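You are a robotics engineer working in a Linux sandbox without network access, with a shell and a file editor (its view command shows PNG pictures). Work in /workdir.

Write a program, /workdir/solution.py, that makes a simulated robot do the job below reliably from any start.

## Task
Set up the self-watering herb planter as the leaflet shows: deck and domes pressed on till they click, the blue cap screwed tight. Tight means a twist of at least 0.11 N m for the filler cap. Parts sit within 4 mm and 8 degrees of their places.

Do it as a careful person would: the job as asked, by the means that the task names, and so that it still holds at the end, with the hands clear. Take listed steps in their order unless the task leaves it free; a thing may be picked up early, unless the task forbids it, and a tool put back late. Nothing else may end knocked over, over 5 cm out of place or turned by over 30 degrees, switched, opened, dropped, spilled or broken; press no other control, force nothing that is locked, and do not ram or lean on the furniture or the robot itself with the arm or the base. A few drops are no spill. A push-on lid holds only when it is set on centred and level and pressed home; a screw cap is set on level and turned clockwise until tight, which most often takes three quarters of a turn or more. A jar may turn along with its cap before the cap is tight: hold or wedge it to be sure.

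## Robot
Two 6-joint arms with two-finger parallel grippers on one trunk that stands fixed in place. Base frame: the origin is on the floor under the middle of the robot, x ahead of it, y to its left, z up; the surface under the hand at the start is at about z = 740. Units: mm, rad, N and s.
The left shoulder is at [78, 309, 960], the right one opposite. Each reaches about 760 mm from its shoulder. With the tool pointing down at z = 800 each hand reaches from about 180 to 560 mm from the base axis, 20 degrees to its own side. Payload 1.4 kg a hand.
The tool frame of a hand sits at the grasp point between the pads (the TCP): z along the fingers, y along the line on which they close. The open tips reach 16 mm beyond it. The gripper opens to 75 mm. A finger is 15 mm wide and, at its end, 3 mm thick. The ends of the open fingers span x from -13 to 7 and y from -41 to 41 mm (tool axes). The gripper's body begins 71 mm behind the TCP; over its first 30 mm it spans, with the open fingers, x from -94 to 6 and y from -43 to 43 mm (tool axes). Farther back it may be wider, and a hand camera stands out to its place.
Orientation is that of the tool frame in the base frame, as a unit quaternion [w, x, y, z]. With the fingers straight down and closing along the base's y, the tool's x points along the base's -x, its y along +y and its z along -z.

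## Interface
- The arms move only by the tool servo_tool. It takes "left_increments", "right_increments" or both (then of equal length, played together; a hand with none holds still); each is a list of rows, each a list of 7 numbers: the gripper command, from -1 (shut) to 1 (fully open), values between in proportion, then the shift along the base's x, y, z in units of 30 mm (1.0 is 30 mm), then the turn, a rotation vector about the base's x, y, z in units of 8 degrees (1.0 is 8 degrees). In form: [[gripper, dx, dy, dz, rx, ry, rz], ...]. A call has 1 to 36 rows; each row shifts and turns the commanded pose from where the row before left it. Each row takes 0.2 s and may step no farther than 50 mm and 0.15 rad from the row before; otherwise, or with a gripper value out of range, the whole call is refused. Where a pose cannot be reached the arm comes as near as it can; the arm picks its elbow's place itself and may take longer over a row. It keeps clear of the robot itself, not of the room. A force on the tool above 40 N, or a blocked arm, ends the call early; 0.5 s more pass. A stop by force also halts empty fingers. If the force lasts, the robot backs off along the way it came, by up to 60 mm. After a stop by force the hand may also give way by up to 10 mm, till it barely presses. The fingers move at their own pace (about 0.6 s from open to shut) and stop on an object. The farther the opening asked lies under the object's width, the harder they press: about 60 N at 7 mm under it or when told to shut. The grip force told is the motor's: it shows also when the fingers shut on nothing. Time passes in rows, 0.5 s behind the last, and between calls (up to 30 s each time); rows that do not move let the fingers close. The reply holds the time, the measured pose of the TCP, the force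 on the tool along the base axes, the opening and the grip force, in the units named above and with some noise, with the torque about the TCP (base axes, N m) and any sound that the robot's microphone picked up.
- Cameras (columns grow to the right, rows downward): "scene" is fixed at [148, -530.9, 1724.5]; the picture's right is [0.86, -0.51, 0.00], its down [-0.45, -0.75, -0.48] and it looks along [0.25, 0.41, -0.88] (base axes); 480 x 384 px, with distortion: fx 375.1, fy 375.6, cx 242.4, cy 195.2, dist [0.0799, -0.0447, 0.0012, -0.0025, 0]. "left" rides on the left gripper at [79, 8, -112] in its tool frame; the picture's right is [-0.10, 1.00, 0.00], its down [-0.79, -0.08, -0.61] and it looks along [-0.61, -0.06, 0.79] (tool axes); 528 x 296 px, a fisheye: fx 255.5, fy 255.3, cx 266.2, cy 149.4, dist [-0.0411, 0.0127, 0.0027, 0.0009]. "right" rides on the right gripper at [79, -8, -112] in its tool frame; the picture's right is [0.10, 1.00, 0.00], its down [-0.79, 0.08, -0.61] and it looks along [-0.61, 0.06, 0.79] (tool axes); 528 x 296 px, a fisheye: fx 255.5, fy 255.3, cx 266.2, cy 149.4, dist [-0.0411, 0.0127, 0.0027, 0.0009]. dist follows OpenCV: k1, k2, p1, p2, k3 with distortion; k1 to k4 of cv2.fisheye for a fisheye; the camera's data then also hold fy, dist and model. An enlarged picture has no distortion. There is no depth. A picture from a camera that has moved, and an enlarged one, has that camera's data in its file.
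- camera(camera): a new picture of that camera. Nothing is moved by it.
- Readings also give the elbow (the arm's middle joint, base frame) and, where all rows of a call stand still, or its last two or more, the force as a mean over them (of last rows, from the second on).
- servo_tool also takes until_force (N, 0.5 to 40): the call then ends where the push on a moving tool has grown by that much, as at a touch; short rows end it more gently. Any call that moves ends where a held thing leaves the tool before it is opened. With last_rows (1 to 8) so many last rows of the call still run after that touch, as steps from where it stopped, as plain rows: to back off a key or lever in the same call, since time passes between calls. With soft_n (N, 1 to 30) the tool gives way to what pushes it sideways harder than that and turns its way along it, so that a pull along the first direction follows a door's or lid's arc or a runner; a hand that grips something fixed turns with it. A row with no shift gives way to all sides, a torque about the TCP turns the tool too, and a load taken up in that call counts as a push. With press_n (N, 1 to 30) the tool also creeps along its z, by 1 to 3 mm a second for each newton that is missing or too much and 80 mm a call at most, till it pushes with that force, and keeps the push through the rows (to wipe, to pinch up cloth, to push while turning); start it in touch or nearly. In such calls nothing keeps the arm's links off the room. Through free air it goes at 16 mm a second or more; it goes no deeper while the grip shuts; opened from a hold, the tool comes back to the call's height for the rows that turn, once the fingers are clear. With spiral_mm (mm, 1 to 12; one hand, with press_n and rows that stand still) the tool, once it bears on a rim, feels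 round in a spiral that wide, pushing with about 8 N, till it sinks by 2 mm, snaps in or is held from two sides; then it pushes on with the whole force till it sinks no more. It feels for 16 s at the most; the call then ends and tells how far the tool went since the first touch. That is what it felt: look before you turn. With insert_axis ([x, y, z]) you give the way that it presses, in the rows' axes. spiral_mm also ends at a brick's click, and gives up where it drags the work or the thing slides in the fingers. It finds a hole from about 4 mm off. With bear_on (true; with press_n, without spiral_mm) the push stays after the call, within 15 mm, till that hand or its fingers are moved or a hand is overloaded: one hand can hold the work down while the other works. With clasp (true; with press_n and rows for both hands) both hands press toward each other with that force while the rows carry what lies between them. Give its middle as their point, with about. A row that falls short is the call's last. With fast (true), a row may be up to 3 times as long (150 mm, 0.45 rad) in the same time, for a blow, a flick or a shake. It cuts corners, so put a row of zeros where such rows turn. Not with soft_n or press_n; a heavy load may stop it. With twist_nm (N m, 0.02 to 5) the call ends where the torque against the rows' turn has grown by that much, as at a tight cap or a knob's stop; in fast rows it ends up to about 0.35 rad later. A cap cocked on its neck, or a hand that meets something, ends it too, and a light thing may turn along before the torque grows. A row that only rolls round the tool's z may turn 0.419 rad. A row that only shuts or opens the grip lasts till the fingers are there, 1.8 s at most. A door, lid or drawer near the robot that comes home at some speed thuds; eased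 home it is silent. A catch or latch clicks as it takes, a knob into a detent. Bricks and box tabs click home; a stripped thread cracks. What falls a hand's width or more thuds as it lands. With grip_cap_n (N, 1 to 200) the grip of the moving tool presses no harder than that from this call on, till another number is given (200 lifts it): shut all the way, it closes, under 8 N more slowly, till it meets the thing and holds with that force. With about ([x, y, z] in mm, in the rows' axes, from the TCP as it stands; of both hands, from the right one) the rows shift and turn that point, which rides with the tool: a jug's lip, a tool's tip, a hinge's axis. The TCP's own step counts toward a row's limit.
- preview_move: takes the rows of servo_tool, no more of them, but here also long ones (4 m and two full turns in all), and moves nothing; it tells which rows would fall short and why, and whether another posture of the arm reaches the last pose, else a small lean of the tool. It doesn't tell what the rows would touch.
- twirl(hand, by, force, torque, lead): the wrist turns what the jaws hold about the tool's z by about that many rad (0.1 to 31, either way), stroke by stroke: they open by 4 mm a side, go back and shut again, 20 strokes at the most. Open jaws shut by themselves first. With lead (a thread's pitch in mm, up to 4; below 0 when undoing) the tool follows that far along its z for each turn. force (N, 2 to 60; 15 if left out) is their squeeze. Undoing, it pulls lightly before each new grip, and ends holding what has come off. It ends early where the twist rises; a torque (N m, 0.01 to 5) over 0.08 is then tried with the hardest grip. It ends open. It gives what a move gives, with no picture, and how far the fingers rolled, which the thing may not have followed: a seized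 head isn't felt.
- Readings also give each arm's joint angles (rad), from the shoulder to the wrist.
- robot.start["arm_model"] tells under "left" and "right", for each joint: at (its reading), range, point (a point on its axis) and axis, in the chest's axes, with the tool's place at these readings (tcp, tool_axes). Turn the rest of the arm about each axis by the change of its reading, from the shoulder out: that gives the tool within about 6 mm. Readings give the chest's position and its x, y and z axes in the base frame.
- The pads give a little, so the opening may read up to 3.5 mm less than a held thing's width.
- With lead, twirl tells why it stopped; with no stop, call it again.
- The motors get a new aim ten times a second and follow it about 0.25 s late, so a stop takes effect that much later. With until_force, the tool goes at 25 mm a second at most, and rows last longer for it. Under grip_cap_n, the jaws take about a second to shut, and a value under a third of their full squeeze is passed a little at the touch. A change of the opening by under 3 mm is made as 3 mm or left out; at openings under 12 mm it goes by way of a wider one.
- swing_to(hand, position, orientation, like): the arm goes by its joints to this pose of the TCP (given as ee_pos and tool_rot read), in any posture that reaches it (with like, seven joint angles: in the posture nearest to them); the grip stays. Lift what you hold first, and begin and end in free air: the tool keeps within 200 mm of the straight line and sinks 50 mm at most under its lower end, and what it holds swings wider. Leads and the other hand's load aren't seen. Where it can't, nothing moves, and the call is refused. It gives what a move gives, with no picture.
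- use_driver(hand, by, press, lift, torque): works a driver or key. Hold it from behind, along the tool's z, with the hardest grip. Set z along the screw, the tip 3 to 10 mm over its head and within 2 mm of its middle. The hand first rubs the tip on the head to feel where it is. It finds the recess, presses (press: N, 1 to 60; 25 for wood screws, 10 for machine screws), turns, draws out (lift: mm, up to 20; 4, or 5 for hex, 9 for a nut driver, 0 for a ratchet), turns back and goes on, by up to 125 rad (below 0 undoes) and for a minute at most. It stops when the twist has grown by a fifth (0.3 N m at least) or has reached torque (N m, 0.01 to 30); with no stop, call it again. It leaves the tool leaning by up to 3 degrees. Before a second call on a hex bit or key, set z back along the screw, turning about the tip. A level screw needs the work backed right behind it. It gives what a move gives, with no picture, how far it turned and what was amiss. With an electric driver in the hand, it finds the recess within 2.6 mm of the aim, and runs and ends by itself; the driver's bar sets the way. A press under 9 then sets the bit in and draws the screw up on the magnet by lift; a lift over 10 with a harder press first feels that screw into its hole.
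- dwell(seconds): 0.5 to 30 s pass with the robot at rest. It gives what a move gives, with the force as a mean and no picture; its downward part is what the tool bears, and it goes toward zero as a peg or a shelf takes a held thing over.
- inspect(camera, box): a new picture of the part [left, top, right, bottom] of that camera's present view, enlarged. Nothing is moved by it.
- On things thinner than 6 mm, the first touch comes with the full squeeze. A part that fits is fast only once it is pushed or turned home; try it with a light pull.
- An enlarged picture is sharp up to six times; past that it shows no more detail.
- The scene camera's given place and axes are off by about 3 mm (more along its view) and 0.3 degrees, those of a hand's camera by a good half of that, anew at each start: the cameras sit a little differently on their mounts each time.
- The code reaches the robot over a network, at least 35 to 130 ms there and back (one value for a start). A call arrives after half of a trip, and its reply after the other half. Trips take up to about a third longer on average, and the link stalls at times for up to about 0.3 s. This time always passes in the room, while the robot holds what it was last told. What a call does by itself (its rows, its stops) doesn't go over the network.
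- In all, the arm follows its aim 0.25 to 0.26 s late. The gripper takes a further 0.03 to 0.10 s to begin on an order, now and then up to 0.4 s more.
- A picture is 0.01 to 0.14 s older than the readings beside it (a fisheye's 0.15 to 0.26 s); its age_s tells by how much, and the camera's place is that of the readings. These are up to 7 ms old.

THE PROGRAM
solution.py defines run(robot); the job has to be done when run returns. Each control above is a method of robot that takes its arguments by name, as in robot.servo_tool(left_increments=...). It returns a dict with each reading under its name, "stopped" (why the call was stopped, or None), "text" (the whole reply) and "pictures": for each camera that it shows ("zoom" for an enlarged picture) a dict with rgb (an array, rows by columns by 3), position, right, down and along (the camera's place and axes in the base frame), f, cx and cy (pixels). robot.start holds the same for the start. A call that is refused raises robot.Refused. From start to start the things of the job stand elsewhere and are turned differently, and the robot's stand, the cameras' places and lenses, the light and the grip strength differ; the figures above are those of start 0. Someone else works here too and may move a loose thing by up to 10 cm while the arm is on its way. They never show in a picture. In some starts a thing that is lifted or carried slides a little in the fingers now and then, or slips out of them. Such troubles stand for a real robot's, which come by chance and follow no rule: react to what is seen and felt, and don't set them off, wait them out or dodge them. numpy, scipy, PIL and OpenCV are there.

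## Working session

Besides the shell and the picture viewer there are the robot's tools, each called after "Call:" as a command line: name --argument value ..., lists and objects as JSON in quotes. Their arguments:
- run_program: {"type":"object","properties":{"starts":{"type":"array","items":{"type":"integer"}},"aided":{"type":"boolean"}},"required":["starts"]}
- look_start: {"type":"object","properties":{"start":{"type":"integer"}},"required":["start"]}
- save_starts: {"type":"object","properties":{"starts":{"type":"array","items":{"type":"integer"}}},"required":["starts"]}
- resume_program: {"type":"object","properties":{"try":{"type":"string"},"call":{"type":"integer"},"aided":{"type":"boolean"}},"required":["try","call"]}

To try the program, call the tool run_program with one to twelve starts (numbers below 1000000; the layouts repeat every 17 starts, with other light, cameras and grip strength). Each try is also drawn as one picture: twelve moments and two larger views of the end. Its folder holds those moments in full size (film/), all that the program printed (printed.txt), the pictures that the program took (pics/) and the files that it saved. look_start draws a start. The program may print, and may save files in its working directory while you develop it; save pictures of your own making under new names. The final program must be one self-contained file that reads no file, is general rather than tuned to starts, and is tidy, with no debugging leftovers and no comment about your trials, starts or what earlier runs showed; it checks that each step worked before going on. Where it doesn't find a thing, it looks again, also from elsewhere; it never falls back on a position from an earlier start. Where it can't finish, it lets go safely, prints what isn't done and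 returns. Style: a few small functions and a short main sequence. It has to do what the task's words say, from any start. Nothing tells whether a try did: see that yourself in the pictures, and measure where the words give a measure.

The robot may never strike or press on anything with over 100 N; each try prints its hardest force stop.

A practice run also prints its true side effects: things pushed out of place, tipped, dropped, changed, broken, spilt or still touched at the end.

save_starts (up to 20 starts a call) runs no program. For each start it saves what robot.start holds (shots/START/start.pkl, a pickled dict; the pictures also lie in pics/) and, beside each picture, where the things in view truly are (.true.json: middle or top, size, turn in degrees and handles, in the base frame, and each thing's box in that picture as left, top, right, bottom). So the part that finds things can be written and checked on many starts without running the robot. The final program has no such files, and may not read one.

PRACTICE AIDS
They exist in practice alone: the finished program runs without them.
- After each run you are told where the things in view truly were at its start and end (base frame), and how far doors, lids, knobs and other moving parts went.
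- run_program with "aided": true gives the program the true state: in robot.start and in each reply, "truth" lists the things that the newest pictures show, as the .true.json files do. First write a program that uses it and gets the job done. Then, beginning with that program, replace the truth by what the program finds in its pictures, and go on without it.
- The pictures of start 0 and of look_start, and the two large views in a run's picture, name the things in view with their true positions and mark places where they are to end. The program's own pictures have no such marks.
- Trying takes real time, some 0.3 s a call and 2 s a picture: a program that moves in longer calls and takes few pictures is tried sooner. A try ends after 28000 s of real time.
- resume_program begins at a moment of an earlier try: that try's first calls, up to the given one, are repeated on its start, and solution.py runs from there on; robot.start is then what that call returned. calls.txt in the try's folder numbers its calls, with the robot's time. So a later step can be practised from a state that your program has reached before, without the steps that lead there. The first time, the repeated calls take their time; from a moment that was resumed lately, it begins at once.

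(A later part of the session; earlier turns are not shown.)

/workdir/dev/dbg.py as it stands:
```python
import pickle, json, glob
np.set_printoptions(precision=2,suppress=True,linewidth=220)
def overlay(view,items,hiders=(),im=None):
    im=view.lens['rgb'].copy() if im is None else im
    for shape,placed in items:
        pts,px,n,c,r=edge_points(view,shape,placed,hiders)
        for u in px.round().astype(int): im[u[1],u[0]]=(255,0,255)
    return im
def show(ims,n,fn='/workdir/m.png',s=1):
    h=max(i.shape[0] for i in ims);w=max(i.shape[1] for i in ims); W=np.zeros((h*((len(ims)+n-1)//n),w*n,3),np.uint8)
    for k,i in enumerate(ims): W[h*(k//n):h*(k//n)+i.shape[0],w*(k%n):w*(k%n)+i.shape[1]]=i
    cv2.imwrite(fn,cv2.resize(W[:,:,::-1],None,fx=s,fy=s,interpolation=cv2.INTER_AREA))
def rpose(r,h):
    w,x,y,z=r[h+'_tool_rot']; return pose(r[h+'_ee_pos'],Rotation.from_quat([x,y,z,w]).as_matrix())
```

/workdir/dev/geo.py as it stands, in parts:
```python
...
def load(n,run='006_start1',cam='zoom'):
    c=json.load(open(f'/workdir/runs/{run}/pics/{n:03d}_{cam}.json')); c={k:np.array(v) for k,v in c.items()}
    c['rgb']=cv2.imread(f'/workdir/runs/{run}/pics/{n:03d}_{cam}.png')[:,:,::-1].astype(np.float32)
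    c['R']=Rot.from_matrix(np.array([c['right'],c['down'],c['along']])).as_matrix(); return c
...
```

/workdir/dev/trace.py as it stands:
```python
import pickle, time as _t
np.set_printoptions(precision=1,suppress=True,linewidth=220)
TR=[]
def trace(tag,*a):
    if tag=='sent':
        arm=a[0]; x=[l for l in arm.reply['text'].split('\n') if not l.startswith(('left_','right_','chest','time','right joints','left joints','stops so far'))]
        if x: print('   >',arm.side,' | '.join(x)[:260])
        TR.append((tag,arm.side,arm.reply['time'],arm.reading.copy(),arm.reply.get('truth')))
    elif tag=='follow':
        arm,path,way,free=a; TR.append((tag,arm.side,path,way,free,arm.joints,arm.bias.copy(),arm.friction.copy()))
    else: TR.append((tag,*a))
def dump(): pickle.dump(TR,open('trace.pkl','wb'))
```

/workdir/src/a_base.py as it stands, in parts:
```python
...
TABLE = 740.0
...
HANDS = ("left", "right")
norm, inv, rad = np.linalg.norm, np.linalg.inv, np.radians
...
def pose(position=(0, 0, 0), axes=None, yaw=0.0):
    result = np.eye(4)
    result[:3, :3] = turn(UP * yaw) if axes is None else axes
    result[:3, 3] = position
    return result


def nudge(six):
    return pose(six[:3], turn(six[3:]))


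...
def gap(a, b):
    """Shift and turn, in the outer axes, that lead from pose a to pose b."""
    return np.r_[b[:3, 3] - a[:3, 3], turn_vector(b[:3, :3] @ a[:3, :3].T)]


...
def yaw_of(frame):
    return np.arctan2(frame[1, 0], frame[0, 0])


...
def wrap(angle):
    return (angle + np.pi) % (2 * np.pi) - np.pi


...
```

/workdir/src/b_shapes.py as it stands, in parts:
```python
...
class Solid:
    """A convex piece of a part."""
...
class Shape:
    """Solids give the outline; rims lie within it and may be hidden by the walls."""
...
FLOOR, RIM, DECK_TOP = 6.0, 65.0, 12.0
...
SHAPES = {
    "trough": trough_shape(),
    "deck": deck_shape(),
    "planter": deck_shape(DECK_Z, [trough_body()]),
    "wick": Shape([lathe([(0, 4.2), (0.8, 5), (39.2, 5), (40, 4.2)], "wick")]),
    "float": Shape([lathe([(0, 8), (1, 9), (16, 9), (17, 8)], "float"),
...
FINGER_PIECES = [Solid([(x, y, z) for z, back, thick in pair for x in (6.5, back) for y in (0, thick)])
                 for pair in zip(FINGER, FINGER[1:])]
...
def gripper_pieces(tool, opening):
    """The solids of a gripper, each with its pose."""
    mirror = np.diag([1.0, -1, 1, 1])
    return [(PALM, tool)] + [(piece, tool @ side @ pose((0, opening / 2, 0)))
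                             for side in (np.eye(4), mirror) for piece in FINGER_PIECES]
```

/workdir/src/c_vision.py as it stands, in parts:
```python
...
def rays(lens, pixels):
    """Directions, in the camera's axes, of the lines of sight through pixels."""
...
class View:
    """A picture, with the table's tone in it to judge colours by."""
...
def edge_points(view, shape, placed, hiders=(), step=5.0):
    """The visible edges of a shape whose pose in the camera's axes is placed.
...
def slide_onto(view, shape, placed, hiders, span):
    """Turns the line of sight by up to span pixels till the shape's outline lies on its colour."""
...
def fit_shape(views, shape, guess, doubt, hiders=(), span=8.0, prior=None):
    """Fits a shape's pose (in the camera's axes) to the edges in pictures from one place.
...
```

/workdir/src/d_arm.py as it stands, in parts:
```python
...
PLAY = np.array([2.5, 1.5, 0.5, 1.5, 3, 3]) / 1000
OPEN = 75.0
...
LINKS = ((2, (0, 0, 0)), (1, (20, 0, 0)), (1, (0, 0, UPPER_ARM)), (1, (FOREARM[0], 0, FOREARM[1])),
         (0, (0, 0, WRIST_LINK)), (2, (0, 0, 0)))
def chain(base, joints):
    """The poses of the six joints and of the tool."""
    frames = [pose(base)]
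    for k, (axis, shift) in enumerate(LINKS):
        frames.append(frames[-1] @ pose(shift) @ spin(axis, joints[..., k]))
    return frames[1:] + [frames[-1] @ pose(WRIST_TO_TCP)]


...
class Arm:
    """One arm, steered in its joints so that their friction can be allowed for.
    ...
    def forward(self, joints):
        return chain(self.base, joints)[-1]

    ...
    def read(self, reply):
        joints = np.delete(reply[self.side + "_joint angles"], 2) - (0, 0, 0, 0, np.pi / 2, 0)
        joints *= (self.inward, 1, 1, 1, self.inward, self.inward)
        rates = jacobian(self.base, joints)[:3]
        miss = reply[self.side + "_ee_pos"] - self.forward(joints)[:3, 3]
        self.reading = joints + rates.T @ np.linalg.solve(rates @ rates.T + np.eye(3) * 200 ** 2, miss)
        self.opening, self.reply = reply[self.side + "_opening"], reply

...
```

View /workdir/m.png

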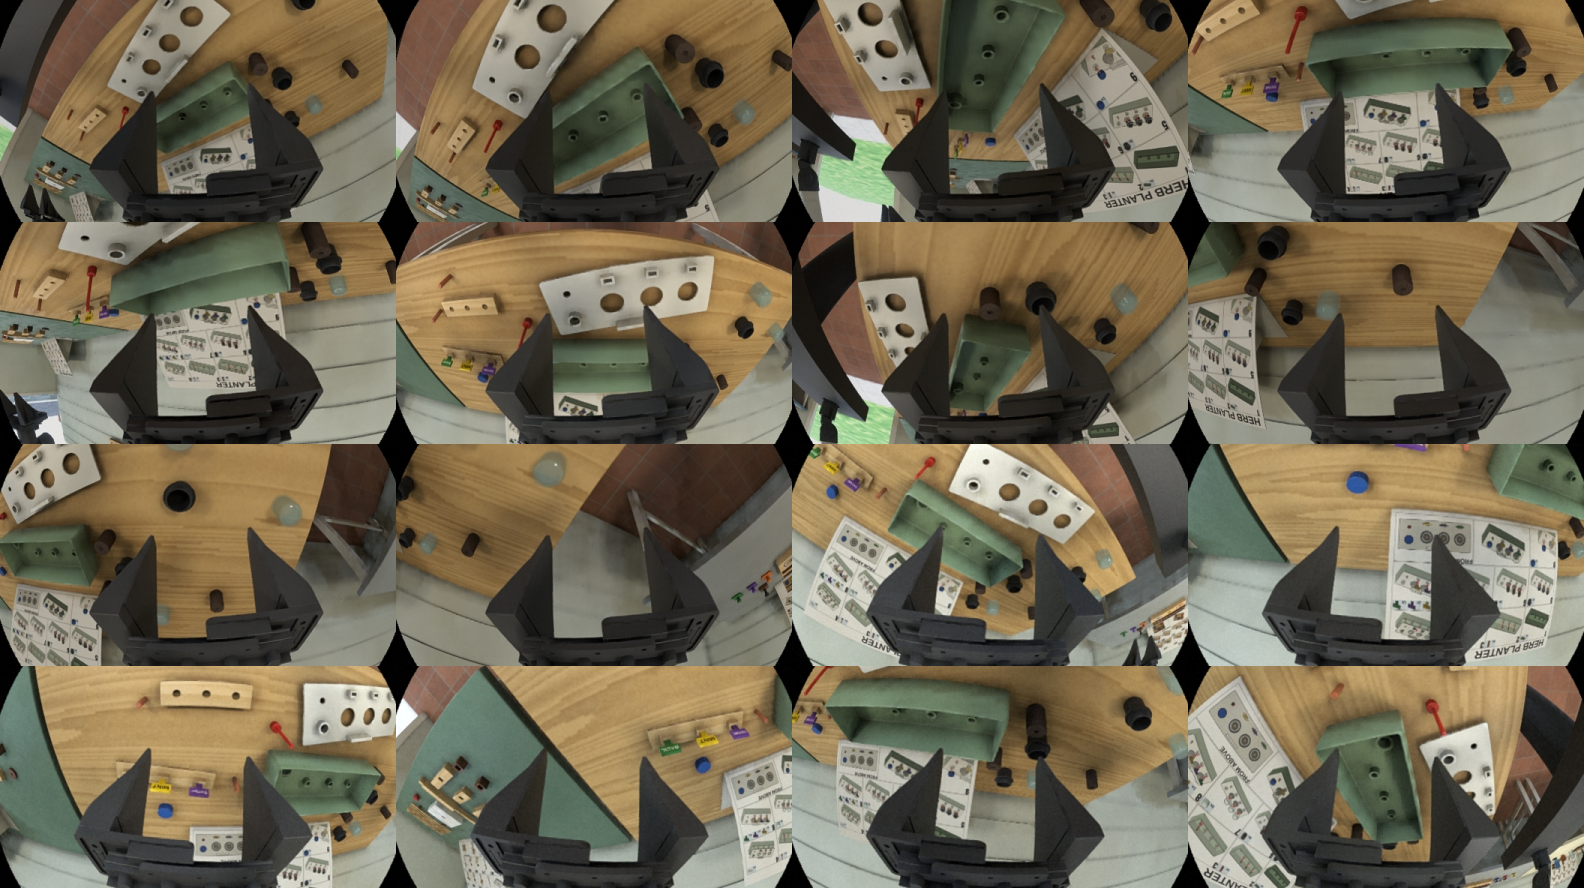

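```bash
cd /workdir; cat > src/e_find.py <<'E'


# ---------------------------------------------------------------- finding

FINGERTIPS = Shape([Solid(piece.points * (1, side, 1) + (0, side * OPEN / 2, 0), "finger")
                    for piece in FINGER_PIECES[:2] for side in (1, -1)])
ANYWHERE = (40, 40, 40, 0.12, 0.12, 0.2)


def on_level(view, camera, pixels, height):
    """Where the lines of sight through pixels meet a level plane."""
    ways = rays(view.lens, pixels) @ camera[:3, :3].T
    return camera[:3, 3] + ways * ((height - camera[2, 3]) / np.minimum(ways[:, 2], -1e-3))[:, None]


def in_workspace(points):
    return (points[..., 0] > 170) & (points[..., 0] < 860) & (np.abs(points[..., 1] - 70) < 680)


def patches(view, colour, least):
    """The pixels of each patch of that colour, largest first."""
    mask = cv2.morphologyEx((view.mask(colour) > 0.5).astype(np.uint8), cv2.MORPH_OPEN, np.ones((2, 2), np.uint8))
    _, labels, stats, _ = cv2.connectedComponentsWithStats(mask)
    order = 1 + np.argsort(-stats[1:, cv2.CC_STAT_AREA])[:20]
    return [np.argwhere(labels == k)[:, ::-1] for k in order if stats[k, cv2.CC_STAT_AREA] >= least]


def best_fit(views, shape, guesses, doubt, hiders, span=10.0, slide=0.0):
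    """The best of the fits that begin at several poses, each also slid onto the shape's colour."""
    fits = []
    for guess in guesses:
        starts = [guess] + ([slide_onto(views[0], shape, guess, hiders, slide)] if slide else [])
        fits += [fit_shape(views, shape, start, doubt, hiders, span, guess) for start in starts]
    return max(fits, key=lambda fit: fit[1], default=(np.eye(4), 0.0, None))


def oblong_guesses(view, camera, kind):
    """Poses that a trough or a deck may have, going by the patches of its colour."""
    guesses = []
    for pixels in patches(view, kind, 1500)[:3]:
        points = on_level(view, camera, pixels[::5], TABLE + (40 if kind == "trough" else DECK_TOP))
        middle, size, angle = cv2.minAreaRect(points[:, :2].astype(np.float32))
        if in_workspace(points).mean() > 0.95 and 170 < max(size) < 420 and 70 < min(size) < 230:
            yaw = rad(angle) + (size[0] < size[1]) * np.pi / 2
            spare = max(300 - max(size), 0) / 2
            guesses += [pose((*middle, TABLE), yaw=yaw) @ pose((shift, 0, 0), yaw=end)
                        for shift in ((-spare, spare) if spare > 15 else (0,)) for end in (0, np.pi)]
    return guesses


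def calibrate(arms, sightings, places):
    """Fits the joints' offsets, the cameras' mounts and the places of trough and deck to their sightings."""
    kinds = sorted(places)
    flat = np.array([(*places[kind][:2, 3], yaw_of(places[kind])) for kind in kinds]).ravel()
    spread = np.tile([0.04] * 6 + [0.8] * 3 + [0.004] * 3, len(arms))

    def unpack(values):
        spots = values[len(spread):].reshape(-1, 3)
        return values[:len(spread)].reshape(-1, 12), {kind: pose((x, y, TABLE), yaw=yaw) for kind, (x, y, yaw) in zip(kinds, spots)}

    def misses(values):
        errors, spots = unpack(values)
        result = [values[:len(spread)] / spread / 3]
        for arm, joints, kind, seen, whitening in sightings:
            error = errors[arms.index(arm)]
            camera = arm.forward(joints + error[:6]) @ arm.seen_mount @ nudge(error[6:])
            result.append(whitening @ gap(np.eye(4), inv(camera @ seen) @ spots[kind]) / 3)
        return np.concatenate(result)

    found = least_squares(misses, np.r_[np.zeros(len(spread)), flat], x_scale="jac", loss="soft_l1", max_nfev=25)
    errors, spots = unpack(found.x)
    for arm, error in zip(arms, errors):
        arm.offsets, arm.mount = error[:6], arm.seen_mount @ nudge(error[6:])
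    trace("calibrated", found.fun[len(spread):].reshape(-1, 6) * 3, errors)  # DEV
    return spots
E
cat > dev/off.py <<'E'
import sys,re,ast
for f in sorted(__import__('glob').glob('/workdir/src/[a-y]*.py')): exec(compile(open(f).read(),f,'exec'))
exec(open('/workdir/dev/trace.py').read()); exec(open('/workdir/dev/dbg.py').read())
class FR:
    start=pickle.load(open('/workdir/shots/0/start.pkl','rb'))
KIND={'planter trough':'trough','planter deck':'deck','clay wick':'wick','plant cup':'cup','peat pellet':'pellet','seed dome':'dome','level float':'float','basil marker':'basil','mint marker':'mint','thyme marker':'thyme','filler cap':'cap'}
def truth(s):
    t=json.load(open(f'/workdir/shots/{s%17}/pics/000_scene.true.json'))['things']
    return [(KIND[x['name']],pose((*x['centre'][:2],x['foot_top_z'][0]),yaw=rad(x['yaw']))) for x in t]
def views(run,s):
    arms={h:Arm(FR,h) for h in HANDS}; out=[]; wood=None
    for t in pickle.load(open(f'/workdir/runs/{run}_start{s}/trace.pkl','rb')):
        if t[0]=='view':
            a=arms[t[1]]; a.mount=t[4]; v=View(t[5],wood); wood=v.wood; out.append((a,t[2]-t[3],v))
    return list(arms.values()),out
S11=(0,19,3,22,7,26,10,28,32)
E
cat > /tmp/t.py <<'E'
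exec(open('/workdir/dev/off.py').read())
np.set_printoptions(precision=2)
ims=[]
for s in S11[:5]:
    arms,V=views('011',s)
    for a in arms:
        F=[fit_shape([v],FINGERTIPS,inv(a.mount),(3,3,3,.003,.003,.003),span=8) for b,q,v in V if b is a]
        G=np.array([gap(np.eye(4),a.mount@f[0])[:3] for f in F]); print(s,a.side,np.median(G,0),G.std(0),np.mean([f[1] for f in F]).round(2))
        if s==0: v=[v for b,q,v in V if b is a][8]; ims.append(overlay(v,[(FINGERTIPS,F[8][0])])[90:296,110:420])
show(ims,2,s=2.4)
E
python /tmp/t.py
```

```text
0 left [-2.14  0.14  0.02] [0.06 0.02 0.22] 0.58
0 right [-0.59 -0.31 -2.42] [0.15 0.05 0.65] 0.57
19 left [ 0.21 -1.54 -4.96] [0.04 0.05 0.52] 0.57
19 right [-2.52 -1.07 -0.62] [0.22 0.06 0.68] 0.59
3 left [ 0.    1.32 -2.51] [0.2  0.04 0.37] 0.54
3 right [-2.89 -1.07 -1.01] [0.1  0.04 0.42] 0.59
22 left [ 0.99 -1.17 -1.92] [0.13 0.03 0.37] 0.56
22 right [-0.    2.08 -2.13] [0.2  0.04 0.54] 0.56
7 left [ 1.01  0.31 -2.75] [0.14 0.05 0.45] 0.57
7 right [ 2.19  0.06 -2.61] [0.07 0.02 0.41] 0.57
```

View /workdir/m.png

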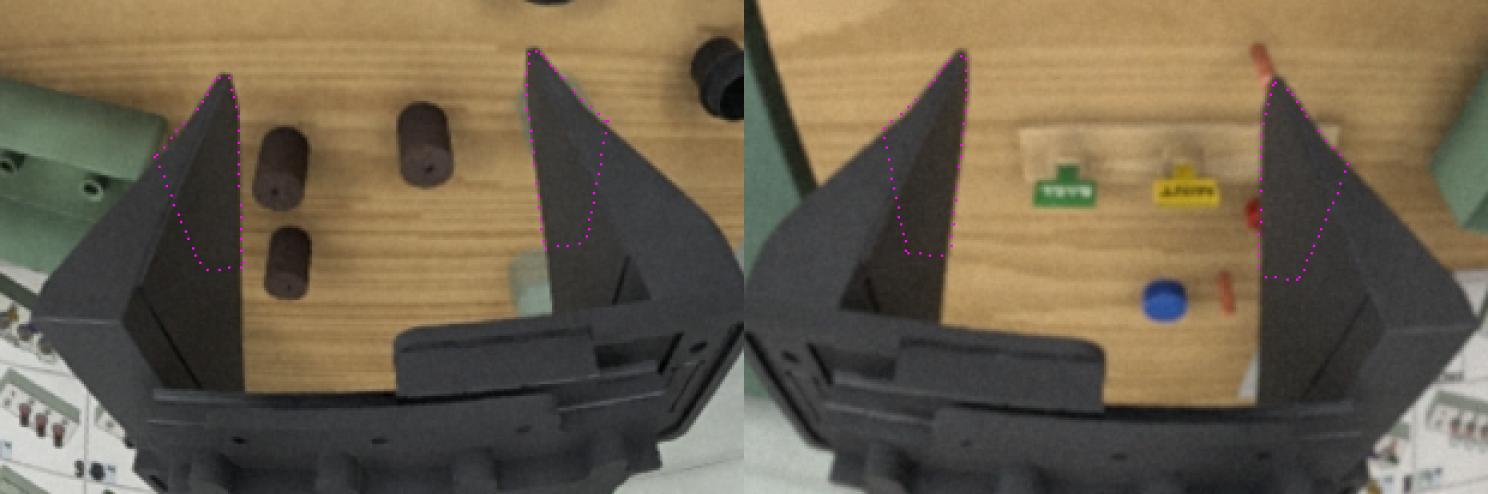

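```bash
cd /workdir; cat >> src/e_find.py <<'E'


HALF_TURN = pose(yaw=np.pi)


def own_fingers(mount, opening):
    """The gripper's solids in the axes of its camera."""
    return gripper_pieces(inv(mount), opening)


def find_mount(views, mount):
    """The camera's pose on the tool, from where the open fingers are seen."""
    fits = [fit_shape([view], FINGERTIPS, inv(mount), (3, 3, 3, 0.003, 0.003, 0.003))[0] for view in views]
    shift = np.median([(mount @ fit)[:3, 3] for fit in fits], axis=0)
    return pose(FINGER_BIAS - shift) @ mount


def sight_oblong(view, camera, hiders, kind, known):
    """Fits trough or deck in a picture; also tells how much better it fits this way round than the other."""
    shape, fit = SHAPES[kind], (None, 0.0, None)
    if known is not None:
        fit = best_fit([view], shape, [inv(camera) @ known], ANYWHERE, hiders, 16, 50)
    if fit[1] < 0.75:
        guesses = [inv(camera) @ guess for guess in oblong_guesses(view, camera, kind)]
        fit = max(fit, best_fit([view], shape, guesses, ANYWHERE, hiders, 20), key=lambda fit: fit[1])
    if fit[1] < 0.5 or len(edge_points(view, shape, fit[0], hiders)[0]) < 70:
        return None
    fits = [fit_shape([view], shape, fit[0] @ end, ANYWHERE, hiders, 4) for end in (np.eye(4), HALF_TURN)]
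    fits.sort(key=lambda fit: -fit[1])
    return (*fits[0], fits[0][1] - fits[1][1]) if fits[0][1] > 0.68 else None


def find_oblongs(arms, looks):
    """Poses of trough and deck from looks (arm, joint readings, view); calibrates the arms on the way."""
    places, votes, sightings = {}, {"trough": 0.0, "deck": 0.0}, []
    for arm in arms:
        arm.mount = arm.seen_mount
    for arm, joints, view in looks:
        camera, count = arm.forward(joints + arm.offsets) @ arm.mount, len(sightings)
        for kind in votes:
            known = places[kind] @ (HALF_TURN if votes[kind] < 0 else np.eye(4)) if kind in places else None
            found = sight_oblong(view, camera, own_fingers(arm.mount, OPEN), kind, known)
            trace("sight", kind, found and found[1], found and found[3])  # DEV
            if found:
                seen, _, covariance, lead = found
                if places.setdefault(kind, camera @ seen)[:3, 0] @ (camera @ seen)[:3, 0] < 0:
                    seen, lead = seen @ HALF_TURN, -lead
                votes[kind] += lead
                noise = covariance + np.diag(np.square([1.0, 1.0, 1.0, 0.005, 0.005, 0.005]))
                sightings.append((arm, joints, kind, seen, np.linalg.cholesky(inv(noise)).T))
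        if len(sightings) > count:
            places = calibrate(arms, sightings, places)
    return {kind: place @ HALF_TURN if votes[kind] < 0 else place for kind, place in places.items()}
E
sed -i 's/^ANYWHERE = /FINGER_BIAS = np.array([0.0, 0.0, -2.0])\nANYWHERE = /' src/e_find.py
cat > /tmp/t.py <<'E'
exec(open('/workdir/dev/off.py').read())
import time
np.set_printoptions(precision=1)
B=[];out={}
for s in [int(x) for x in sys.argv[1:]]:
    arms,V=views('011',s); t=time.time(); TR.clear()
    for a in arms: a.seen_mount=find_mount([v for b,q,v in V if b is a],a.mount); B.append(a.seen_mount[:3,3]-a.mount[:3,3])
    P=find_oblongs(arms,V); tr=dict(truth(s))
    print(s,'%.0fs'%(time.time()-t),*[(k,np.r_[(P[k]-tr[k])[:2,3],np.degrees(wrap(yaw_of(P[k])-yaw_of(tr[k])))]) for k in P])
    for k in P: print('   ',k,' '.join('--' if x[2] is None else '%d/%d'%(x[2]*100,x[3]*100) for x in TR if x[0]=='sight' and x[1]==k))
    c=[x for x in TR if x[0]=='calibrated'][-1]; print('    rms',np.sqrt((c[1]**2).mean(0)),'max',np.abs(c[1]).max().round(1),*(c[2]*([1000]*6+[1]*3+[1000]*3)).round())
    pickle.dump(([(a.offsets,a.mount) for a in arms],P),open(f'/tmp/cal{s}.pkl','wb'))
print(np.mean(B,0),np.std(B,0))
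E
export OMP_NUM_THREADS=1; python /tmp/t.py 0 19 3 22 > /tmp/o1 & python /tmp/t.py 7 26 10 28 32; wait; cat /tmp/o1
```

```text
7 18s ('deck', array([ 0.4, -1.6, -1. ])) ('trough', array([ 0.1, -4. , -0.8]))
    deck 100/34 100/22 96/37 -- 100/41 100/39 -- -- 100/34 -- 98/50 100/32 91/46 -- 100/46 99/37 100/32 -- 98/35 --
    trough 94/39 98/46 98/45 94/30 100/11 97/8 94/48 94/42 99/26 -- 93/47 94/54 87/49 93/19 98/20 100/5 71/32 96/46 83/40 --
    rms [1.  1.2 1.5 0.8 1.7 0.9] max 6.5 [-5.  7. -5. -9.  5. 44.  0.  2. -1. -6.  4.  3.] [-23.  12.  -8.  18. -30. -11.  -0.   2.  -1.  -6.  -1.  -1.]
26 16s ('deck', array([-4.6, -3.8, -0.7])) ('trough', array([-5.1, -4.7, -0.3]))
    deck 100/30 95/27 92/40 -- 100/30 100/40 98/39 -- 95/29 -- 100/37 97/35 90/42 -- 100/50 100/29 100/0 -- 98/39 --
    trough 91/31 96/49 97/54 92/24 99/14 90/11 73/27 -- 86/39 -- 90/42 95/42 96/47 95/26 97/18 82/16 93/46 83/42 84/36 --
    rms [1.  1.2 1.4 1.  1.3 0.6] max 3.0 [ -8.   8.  -8.  13. -11. -43.   0.   1.  -2.  -3.   2.  -1.] [ -3.   6.  -2.  26.  14. -23.   0.   1.  -2.  -6.  -2.  -4.]
10 16s ('deck', array([-6.3, -8.2, -1.8])) ('trough', array([ -6.4, -12.5,  -1.6]))
    deck 100/39 98/30 100/43 -- -- 100/33 100/39 -- 100/41 -- 100/30 97/33 99/47 -- 97/32 98/35 -- -- 100/34 --
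    trough 91/42 97/58 98/44 94/30 96/18 93/6 86/52 86/48 85/32 -- 72/30 81/43 91/50 90/33 78/4 100/14 70/20 -- -- --
    rms [1.2 1.2 1.3 1.4 1.3 1. ] max 5.2 [-31.  -1.   2.  -8.  -2.  80.  -0.   2.  -1.  -2.   3.   3.] [-30.  20. -11.  85.  10.  12.  -0.   1.  -1. -11.  -2.   0.]
28 18s ('deck', array([-8.1, -0.4, -0.9])) ('trough', array([-7.6, -3.1, -0.4]))
    deck 100/36 91/23 95/30 -- -- 100/33 100/33 -- 99/28 -- 100/37 97/36 94/44 -- 99/46 100/36 100/13 -- 96/33 --
    trough 91/50 94/53 98/44 98/38 95/17 93/5 80/45 88/38 83/41 -- 78/30 94/49 91/42 93/29 95/17 88/12 81/29 81/5 79/36 --
    rms [1.3 2.4 1.3 1.7 1.3 0.9] max 8.5 [-6.  8. -8. 30. -3. 21. -0.  1. -2. -1.  2.  2.] [-8. 18. -7. 48.  4. 23.  0.  1. -3. -9.  0. -1.]
32 19s ('deck', array([-18.2,  -4.3,  -0. ])) ('trough', array([-18.5,  -4.3,   0.4]))
    deck 100/38 95/21 97/40 -- 100/43 100/36 98/31 -- 94/31 -- 100/40 94/37 94/45 -- 100/45 100/39 100/29 -- 96/36 --
    trough 94/44 97/58 91/46 97/38 91/17 86/45 -- -- 84/32 -- 92/53 96/50 98/46 92/34 99/23 86/25 94/53 89/35 94/53 --
    rms [1.2 1.8 1.5 1.5 0.9 0.9] max 4.8 [ -3.  11.   1.  79.   6. -18.   1.   0.  -1.  -8.   2.  -3.] [-2.  7.  6. 73. 35. 64.  0.  1. -3. -6. -6. -5.]
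[-0.2  0.1  0.6] [1.6 0.9 1.1]
0 17s ('deck', array([-2. , -2. , -0.6])) ('trough', array([-1.2, -1.3,  0.1]))
    deck 100/30 92/24 96/34 -- -- 100/37 100/30 -- 96/32 -- 97/41 89/25 91/42 -- 99/45 100/34 97/3 -- 95/28 --
    trough 90/40 100/48 98/39 96/33 98/10 91/4 93/41 92/49 98/31 -- 81/36 96/53 90/38 91/23 96/22 90/32 -- 100/4 72/22 --
    rms [1.6 1.3 1.6 1.5 1.4 0.8] max 5.8 [ -7.   3.  -8.   6. -21. -21.   0.   1.  -2.  -4.   1.  -0.] [-8. 13. -7. 21.  9. 18.  0.  3. -1. -0. -3. -2.]
19 15s ('deck', array([-4.9,  3.7,  1.4])) ('trough', array([-3.4,  6.7,  0.9]))
    deck 100/39 90/22 100/11 -- -- 100/36 94/42 -- 100/33 -- 100/39 95/38 92/49 -- 100/56 100/40 -- -- -- --
    trough 93/38 90/38 96/37 85/31 88/2 -- 91/55 93/55 91/36 -- 76/35 78/38 87/38 95/36 74/5 -- 81/23 -- -- --
    rms [1.7 2.3 1.7 1.5 1.3 1.2] max 7.6 [  3.  -1.  15.  18. -30.   3.   1.   2.  -3.  -3.   2.  -1.] [ 18.   7.  -4.   4.  22. -29.   1.   1.  -1.  -4.  -2.  -5.]
3 15s ('deck', array([-4.6, -4.5, -0.4])) ('trough', array([-4.3, -5.5, -0.3]))
    deck 100/35 100/29 94/30 -- 100/35 99/32 100/30 -- 99/34 -- 100/38 97/36 90/41 -- 100/45 100/36 -- -- 100/37 --
    trough 90/38 95/46 96/49 85/37 98/2 -- 87/49 -- 96/49 -- 92/41 96/49 94/45 86/32 90/4 78/25 94/34 91/22 79/28 --
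    rms [1.1 1.6 1.7 1.3 1.1 0.7] max 4.4 [  5.  15. -12.  14.  32.  -5.   0.   1.  -3.  -6.   3.   2.] [-13.   9.  -1.  27. -16. -56.  -1.   1.  -2.  -8.  -2.   1.]
22 19s ('deck', array([-5.8, -3.5, -0.8])) ('trough', array([-6.2, -8. , -1.3]))
    deck 100/43 97/22 100/45 -- 100/43 100/35 100/27 -- 99/33 -- 98/41 97/28 98/48 -- 100/45 100/30 99/34 -- 98/43 --
    trough 97/36 98/42 94/48 92/26 98/2 100/5 81/38 94/47 90/28 -- 90/46 94/55 95/50 94/16 95/13 -- 88/42 85/40 92/40 --
    rms [0.9 1.2 1.1 0.7 1.1 0.8] max 3.7 [-11.   6.  -1.   2.   7.  44.   0.   2.  -1.  -3.   2.   1.] [-33.   9.   6.  43. -33.  29.  -0.   1.  -2.  -5.  -2.  -0.]
[ 0.9  0.2 -0.1] [1.4 1.2 1.4]
```

```bash
cd /workdir; cat > /tmp/s.py <<'E'
exec(open('/workdir/dev/off.py').read())
real=calibrate; keep={}
def calibrate(arms,sightings,places):
    keep['s']=[(arms.index(a),q,k,seen,W) for a,q,k,seen,W in sightings]; return real(arms,sightings,places)
for s in [int(x) for x in sys.argv[1:]]:
    arms,V=views('011',s); nom=[a.mount for a in arms]
    for a in arms: a.seen_mount=find_mount([v for b,q,v in V if b is a],a.mount)
    P=find_oblongs(arms,V)
    raw={tuple((t[2]-t[3]).round(6)):t[3] for t in pickle.load(open(f'/workdir/runs/011_start{s}/trace.pkl','rb')) if t[0]=='view'}
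    S=[(i,q+raw[tuple(q.round(6))],np.sign(raw[tuple(q.round(6))]),k,seen if (arms[i].forward(q)@nom[i]@seen)[:3,0]@P[k][:3,0]>0 else seen@HALF_TURN,W) for i,q,k,seen,W in keep['s']]
    pickle.dump((S,[a.seen_mount for a in arms],P),open(f'/tmp/sig{s}.pkl','wb'))
E
export OMP_NUM_THREADS=1; python /tmp/s.py 0 19 3 22 & python /tmp/s.py 7 26 10 28 32; wait
cat > /tmp/t.py <<'E'
exec(open('/workdir/dev/off.py').read())
np.set_printoptions(precision=1)
BASE=np.array([[60,300,960.],[60,-300,960.]])
def gravity(q):
    fr=chain(np.zeros(3),q); T=fr[-1]
    masses=[(1.3,(fr[1][:,:3,3]+fr[2][:,:3,3])/2,2),(1.0,(fr[2][:,:3,3]+fr[3][:,:3,3])/2,3),(.45,fr[3][:,:3,3],4),(.4,fr[4][:,:3,3],5),(.8,(T@[-40,0,-100,1])[:,:3],6)]
    out=np.zeros((len(q),6))
    for m,p,n in masses:
        for j in range(n): out[:,j]+=np.einsum('ij,ij->i',np.cross(p-fr[j][:,:3,3],[0,0,-9.81*m])/1000,fr[j][:,:3,LINKS[j][0]])
    return out
def load(s):
    S,M,P=pickle.load(open(f'/tmp/sig{s}.pkl','rb')); tr=dict(truth(s))
    d=dict(i=np.array([x[0] for x in S]),q=np.array([x[1] for x in S]),w=np.array([x[2] for x in S]),k=np.array([x[3]=='deck' for x in S])*1,seen=np.array([x[4] for x in S]),W=np.array([x[5] for x in S]),M=np.array(M),t=np.array([[*tr[k][:2,3],yaw_of(tr[k])] for k in('trough','deck')]))
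    d['g']=gravity(d['q']); return d
def res(x,d,names,tw):
    e=x[:24].reshape(2,12); sp=x[24:30].reshape(2,3); ex=x[30:]; p={}; n=0
    for nm in names: p[nm]=ex[n:n+SZ[nm]]; n+=SZ[nm]
    q=d['q']+e[d['i'],:6]-d['w']*(PLAY+p.get('play',0)/1000)+d['g']*p.get('flex',0)/1000
    T=chain(np.zeros(3),q)[-1]; 
    if 'base' in p: T=np.array([nudge(np.r_[0,0,b[0],b[1:]/1000,0]) for b in p['base'].reshape(2,3)])[d['i']]@T
    T[:,:3,3]+=BASE[d['i']]
    seen=d['seen'].copy()
    if 'scale' in p: seen[:,:3,3]*=1+p['scale'][d['k']][:,None]/1000
    C=T@np.array([d['M'][i]@nudge(e[i,6:]) for i in(0,1)])[d['i']]@seen
    G=inv(C)@np.array([pose((a,b,TABLE),yaw=c) for a,b,c in sp])[d['k']]
    r=np.einsum('nij,nj->ni',d['W'],np.c_[G[:,:3,3],Rotation.from_matrix(G[:,:3,:3]).as_rotvec()])
    return np.r_[r.ravel(),x[:24]/np.tile([.04]*6+[.8]*3+[.004]*3,2),((sp-d['t'])/[.5,.5,.006]).ravel()*tw,ex/30]
SZ=dict(play=6,flex=6,scale=2,base=6)
D=[load(s) for s in S11]
for names in ([],['flex'],['play'],['base'],['scale'],['flex','play'],['flex','play','base','scale']):
  for tw in(1,):
    X=[];R=[]
    for d in D:
        x0=np.r_[np.zeros(24),d['t'].ravel(),np.zeros(sum(SZ[n] for n in names))]
        f=least_squares(res,x0,args=(d,names,tw),x_scale='jac',loss='soft_l1',f_scale=3); X.append(f.x); R.append(f.fun[:len(d['q'])*6].std())
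    X=np.array(X); print(names,np.round(R,2).tolist()); print('   off',X[:,:24].reshape(-1,12).mean(0)*([1000]*6+[1]*3+[1000]*3),X[:,:24].reshape(-1,12).std(0)*([1000]*6+[1]*3+[1000]*3)); print('   ex',X[:,30:].mean(0),X[:,30:].std(0))
print(D[0]['g'][::5])
E
python /tmp/t.py
```

```text
[] [1.39, 1.74, 1.4, 1.16, 1.24, 1.22, 1.49, 1.7, 1.68]
   off [ -4.2  15.9 -12.3  27.9  -0.7   5.8   0.1   2.4  -1.2  -4.8  -0.3  -0.6] [11.  10.8  9.9 27.7 19.6 35.   0.7  1.3  0.7  2.7  3.1  2.2]
   ex [] []
['flex'] [1.33, 1.7, 1.36, 1.1, 1.15, 1.19, 1.46, 1.66, 1.78]
   off [-4.1 10.6  9.8 32.5 -0.5  6.   0.1  1.5  0.1 -5.3 -0.3 -0.6] [10.9 17.5 19.7 29.9 19.5 34.6  0.8  1.1  0.7  2.9  3.3  2.4]
   ex [-0.   0.4 -5.2 12.7 25.5  0.4] [0.  0.6 1.9 1.5 9.5 0.2]
['play'] [1.31, 1.68, 1.23, 1.07, 1.13, 1.07, 1.44, 1.57, 1.46]
   off [ -4.3  14.7 -11.6  27.3  -0.6   6.2   0.1   2.1  -1.2  -3.8  -0.3  -0.7] [10.5 10.2  9.7 27.1 19.6 35.3  0.7  1.2  0.7  2.4  3.1  2.2]
   ex [ 0.3 -1.3 -0.   1.1 -1.3 -4.2] [0.6 1.6 2.  0.9 1.2 0.7]
['base'] [1.03, 1.58, 0.85, 0.96, 1.05, 0.75, 1.26, 1.5, 1.31]
   off [-3.6 25.9  1.7 11.4 -1.1  6.6  0.1  1.2 -0.6 -2.8  0.2 -0.3] [ 9.3 17.4 11.3 30.2 19.8 35.1  0.7  1.   0.5  2.6  1.5  2.2]
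   ex [  4.6   6.1 -15.3   3.4  -7.2 -22.1] [ 2.6  6.6  7.1  1.6  9.8 10.5]
['scale'] [1.29, 1.69, 1.33, 1.14, 1.22, 1.17, 1.45, 1.69, 1.63]
   off [ -4.3  17.  -16.4  30.8  -0.9   5.7   0.1   2.4  -1.7  -4.1  -0.3  -0.6] [11.2  9.9  9.9 28.  19.4 34.9  0.9  1.3  0.8  2.6  3.   2.1]
   ex [0.8 5.7] [3.3 2.6]
['flex', 'play'] [1.25, 1.59, 1.17, 1.02, 1.08, 1.01, 1.39, 1.48, 1.54]
   off [ -4.2  16.  -32.2  31.3  -0.5   6.2   0.1   1.4   0.2  -4.8  -0.2  -0.6] [10.6 17.1 29.4 28.7 20.1 34.8  0.7  1.   0.7  2.5  1.9  2.1]
   ex [ 0.  -0.2  2.8 14.1 35.8  0.4  0.2 -3.1 -1.3 -2.  -1.8 -4.2] [0.  0.7 4.2 1.4 9.  0.1 0.7 1.7 2.2 1.2 1.3 0.9]
['flex', 'play', 'base', 'scale'] [0.88, 1.43, 0.73, 0.83, 0.89, 0.58, 1.13, 1.31, 1.24]
   off [ -3.6  32.6 -12.9  16.6  -0.5   6.8   0.2   0.7   0.   -2.5   0.   -0.5] [10.1 23.9 19.6 29.1 20.1 34.2  0.8  0.8  0.5  2.6  1.2  2.5]
   ex [ -0.   -0.3   1.5   9.7  40.9   0.1  -0.7  -1.5  -0.5  -1.1  -3.1  -2.8   4.4   1.4 -15.8   2.9   0.5 -24.4   3.5   3.5] [ 0.   0.8  2.7  2.  12.2  0.1  0.5  1.6  1.7  0.9  0.6  0.5  2.7  6.1  5.4  2.5  7.   7.7  5.6  3.5]
[[ 0.   7.4  5.5  0.2 -0.   0. ]
 [ 0.  12.4  5.7  0.4 -0.1  0. ]
 [ 0.  10.2  5.4  0.1 -0.1 -0. ]
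 [ 0.   7.4  5.5  0.2  0.  -0. ]
 [ 0.  12.3  5.7  0.4  0.1 -0. ]
 [ 0.  10.8  5.4  0.  -0.  -0. ]]
```

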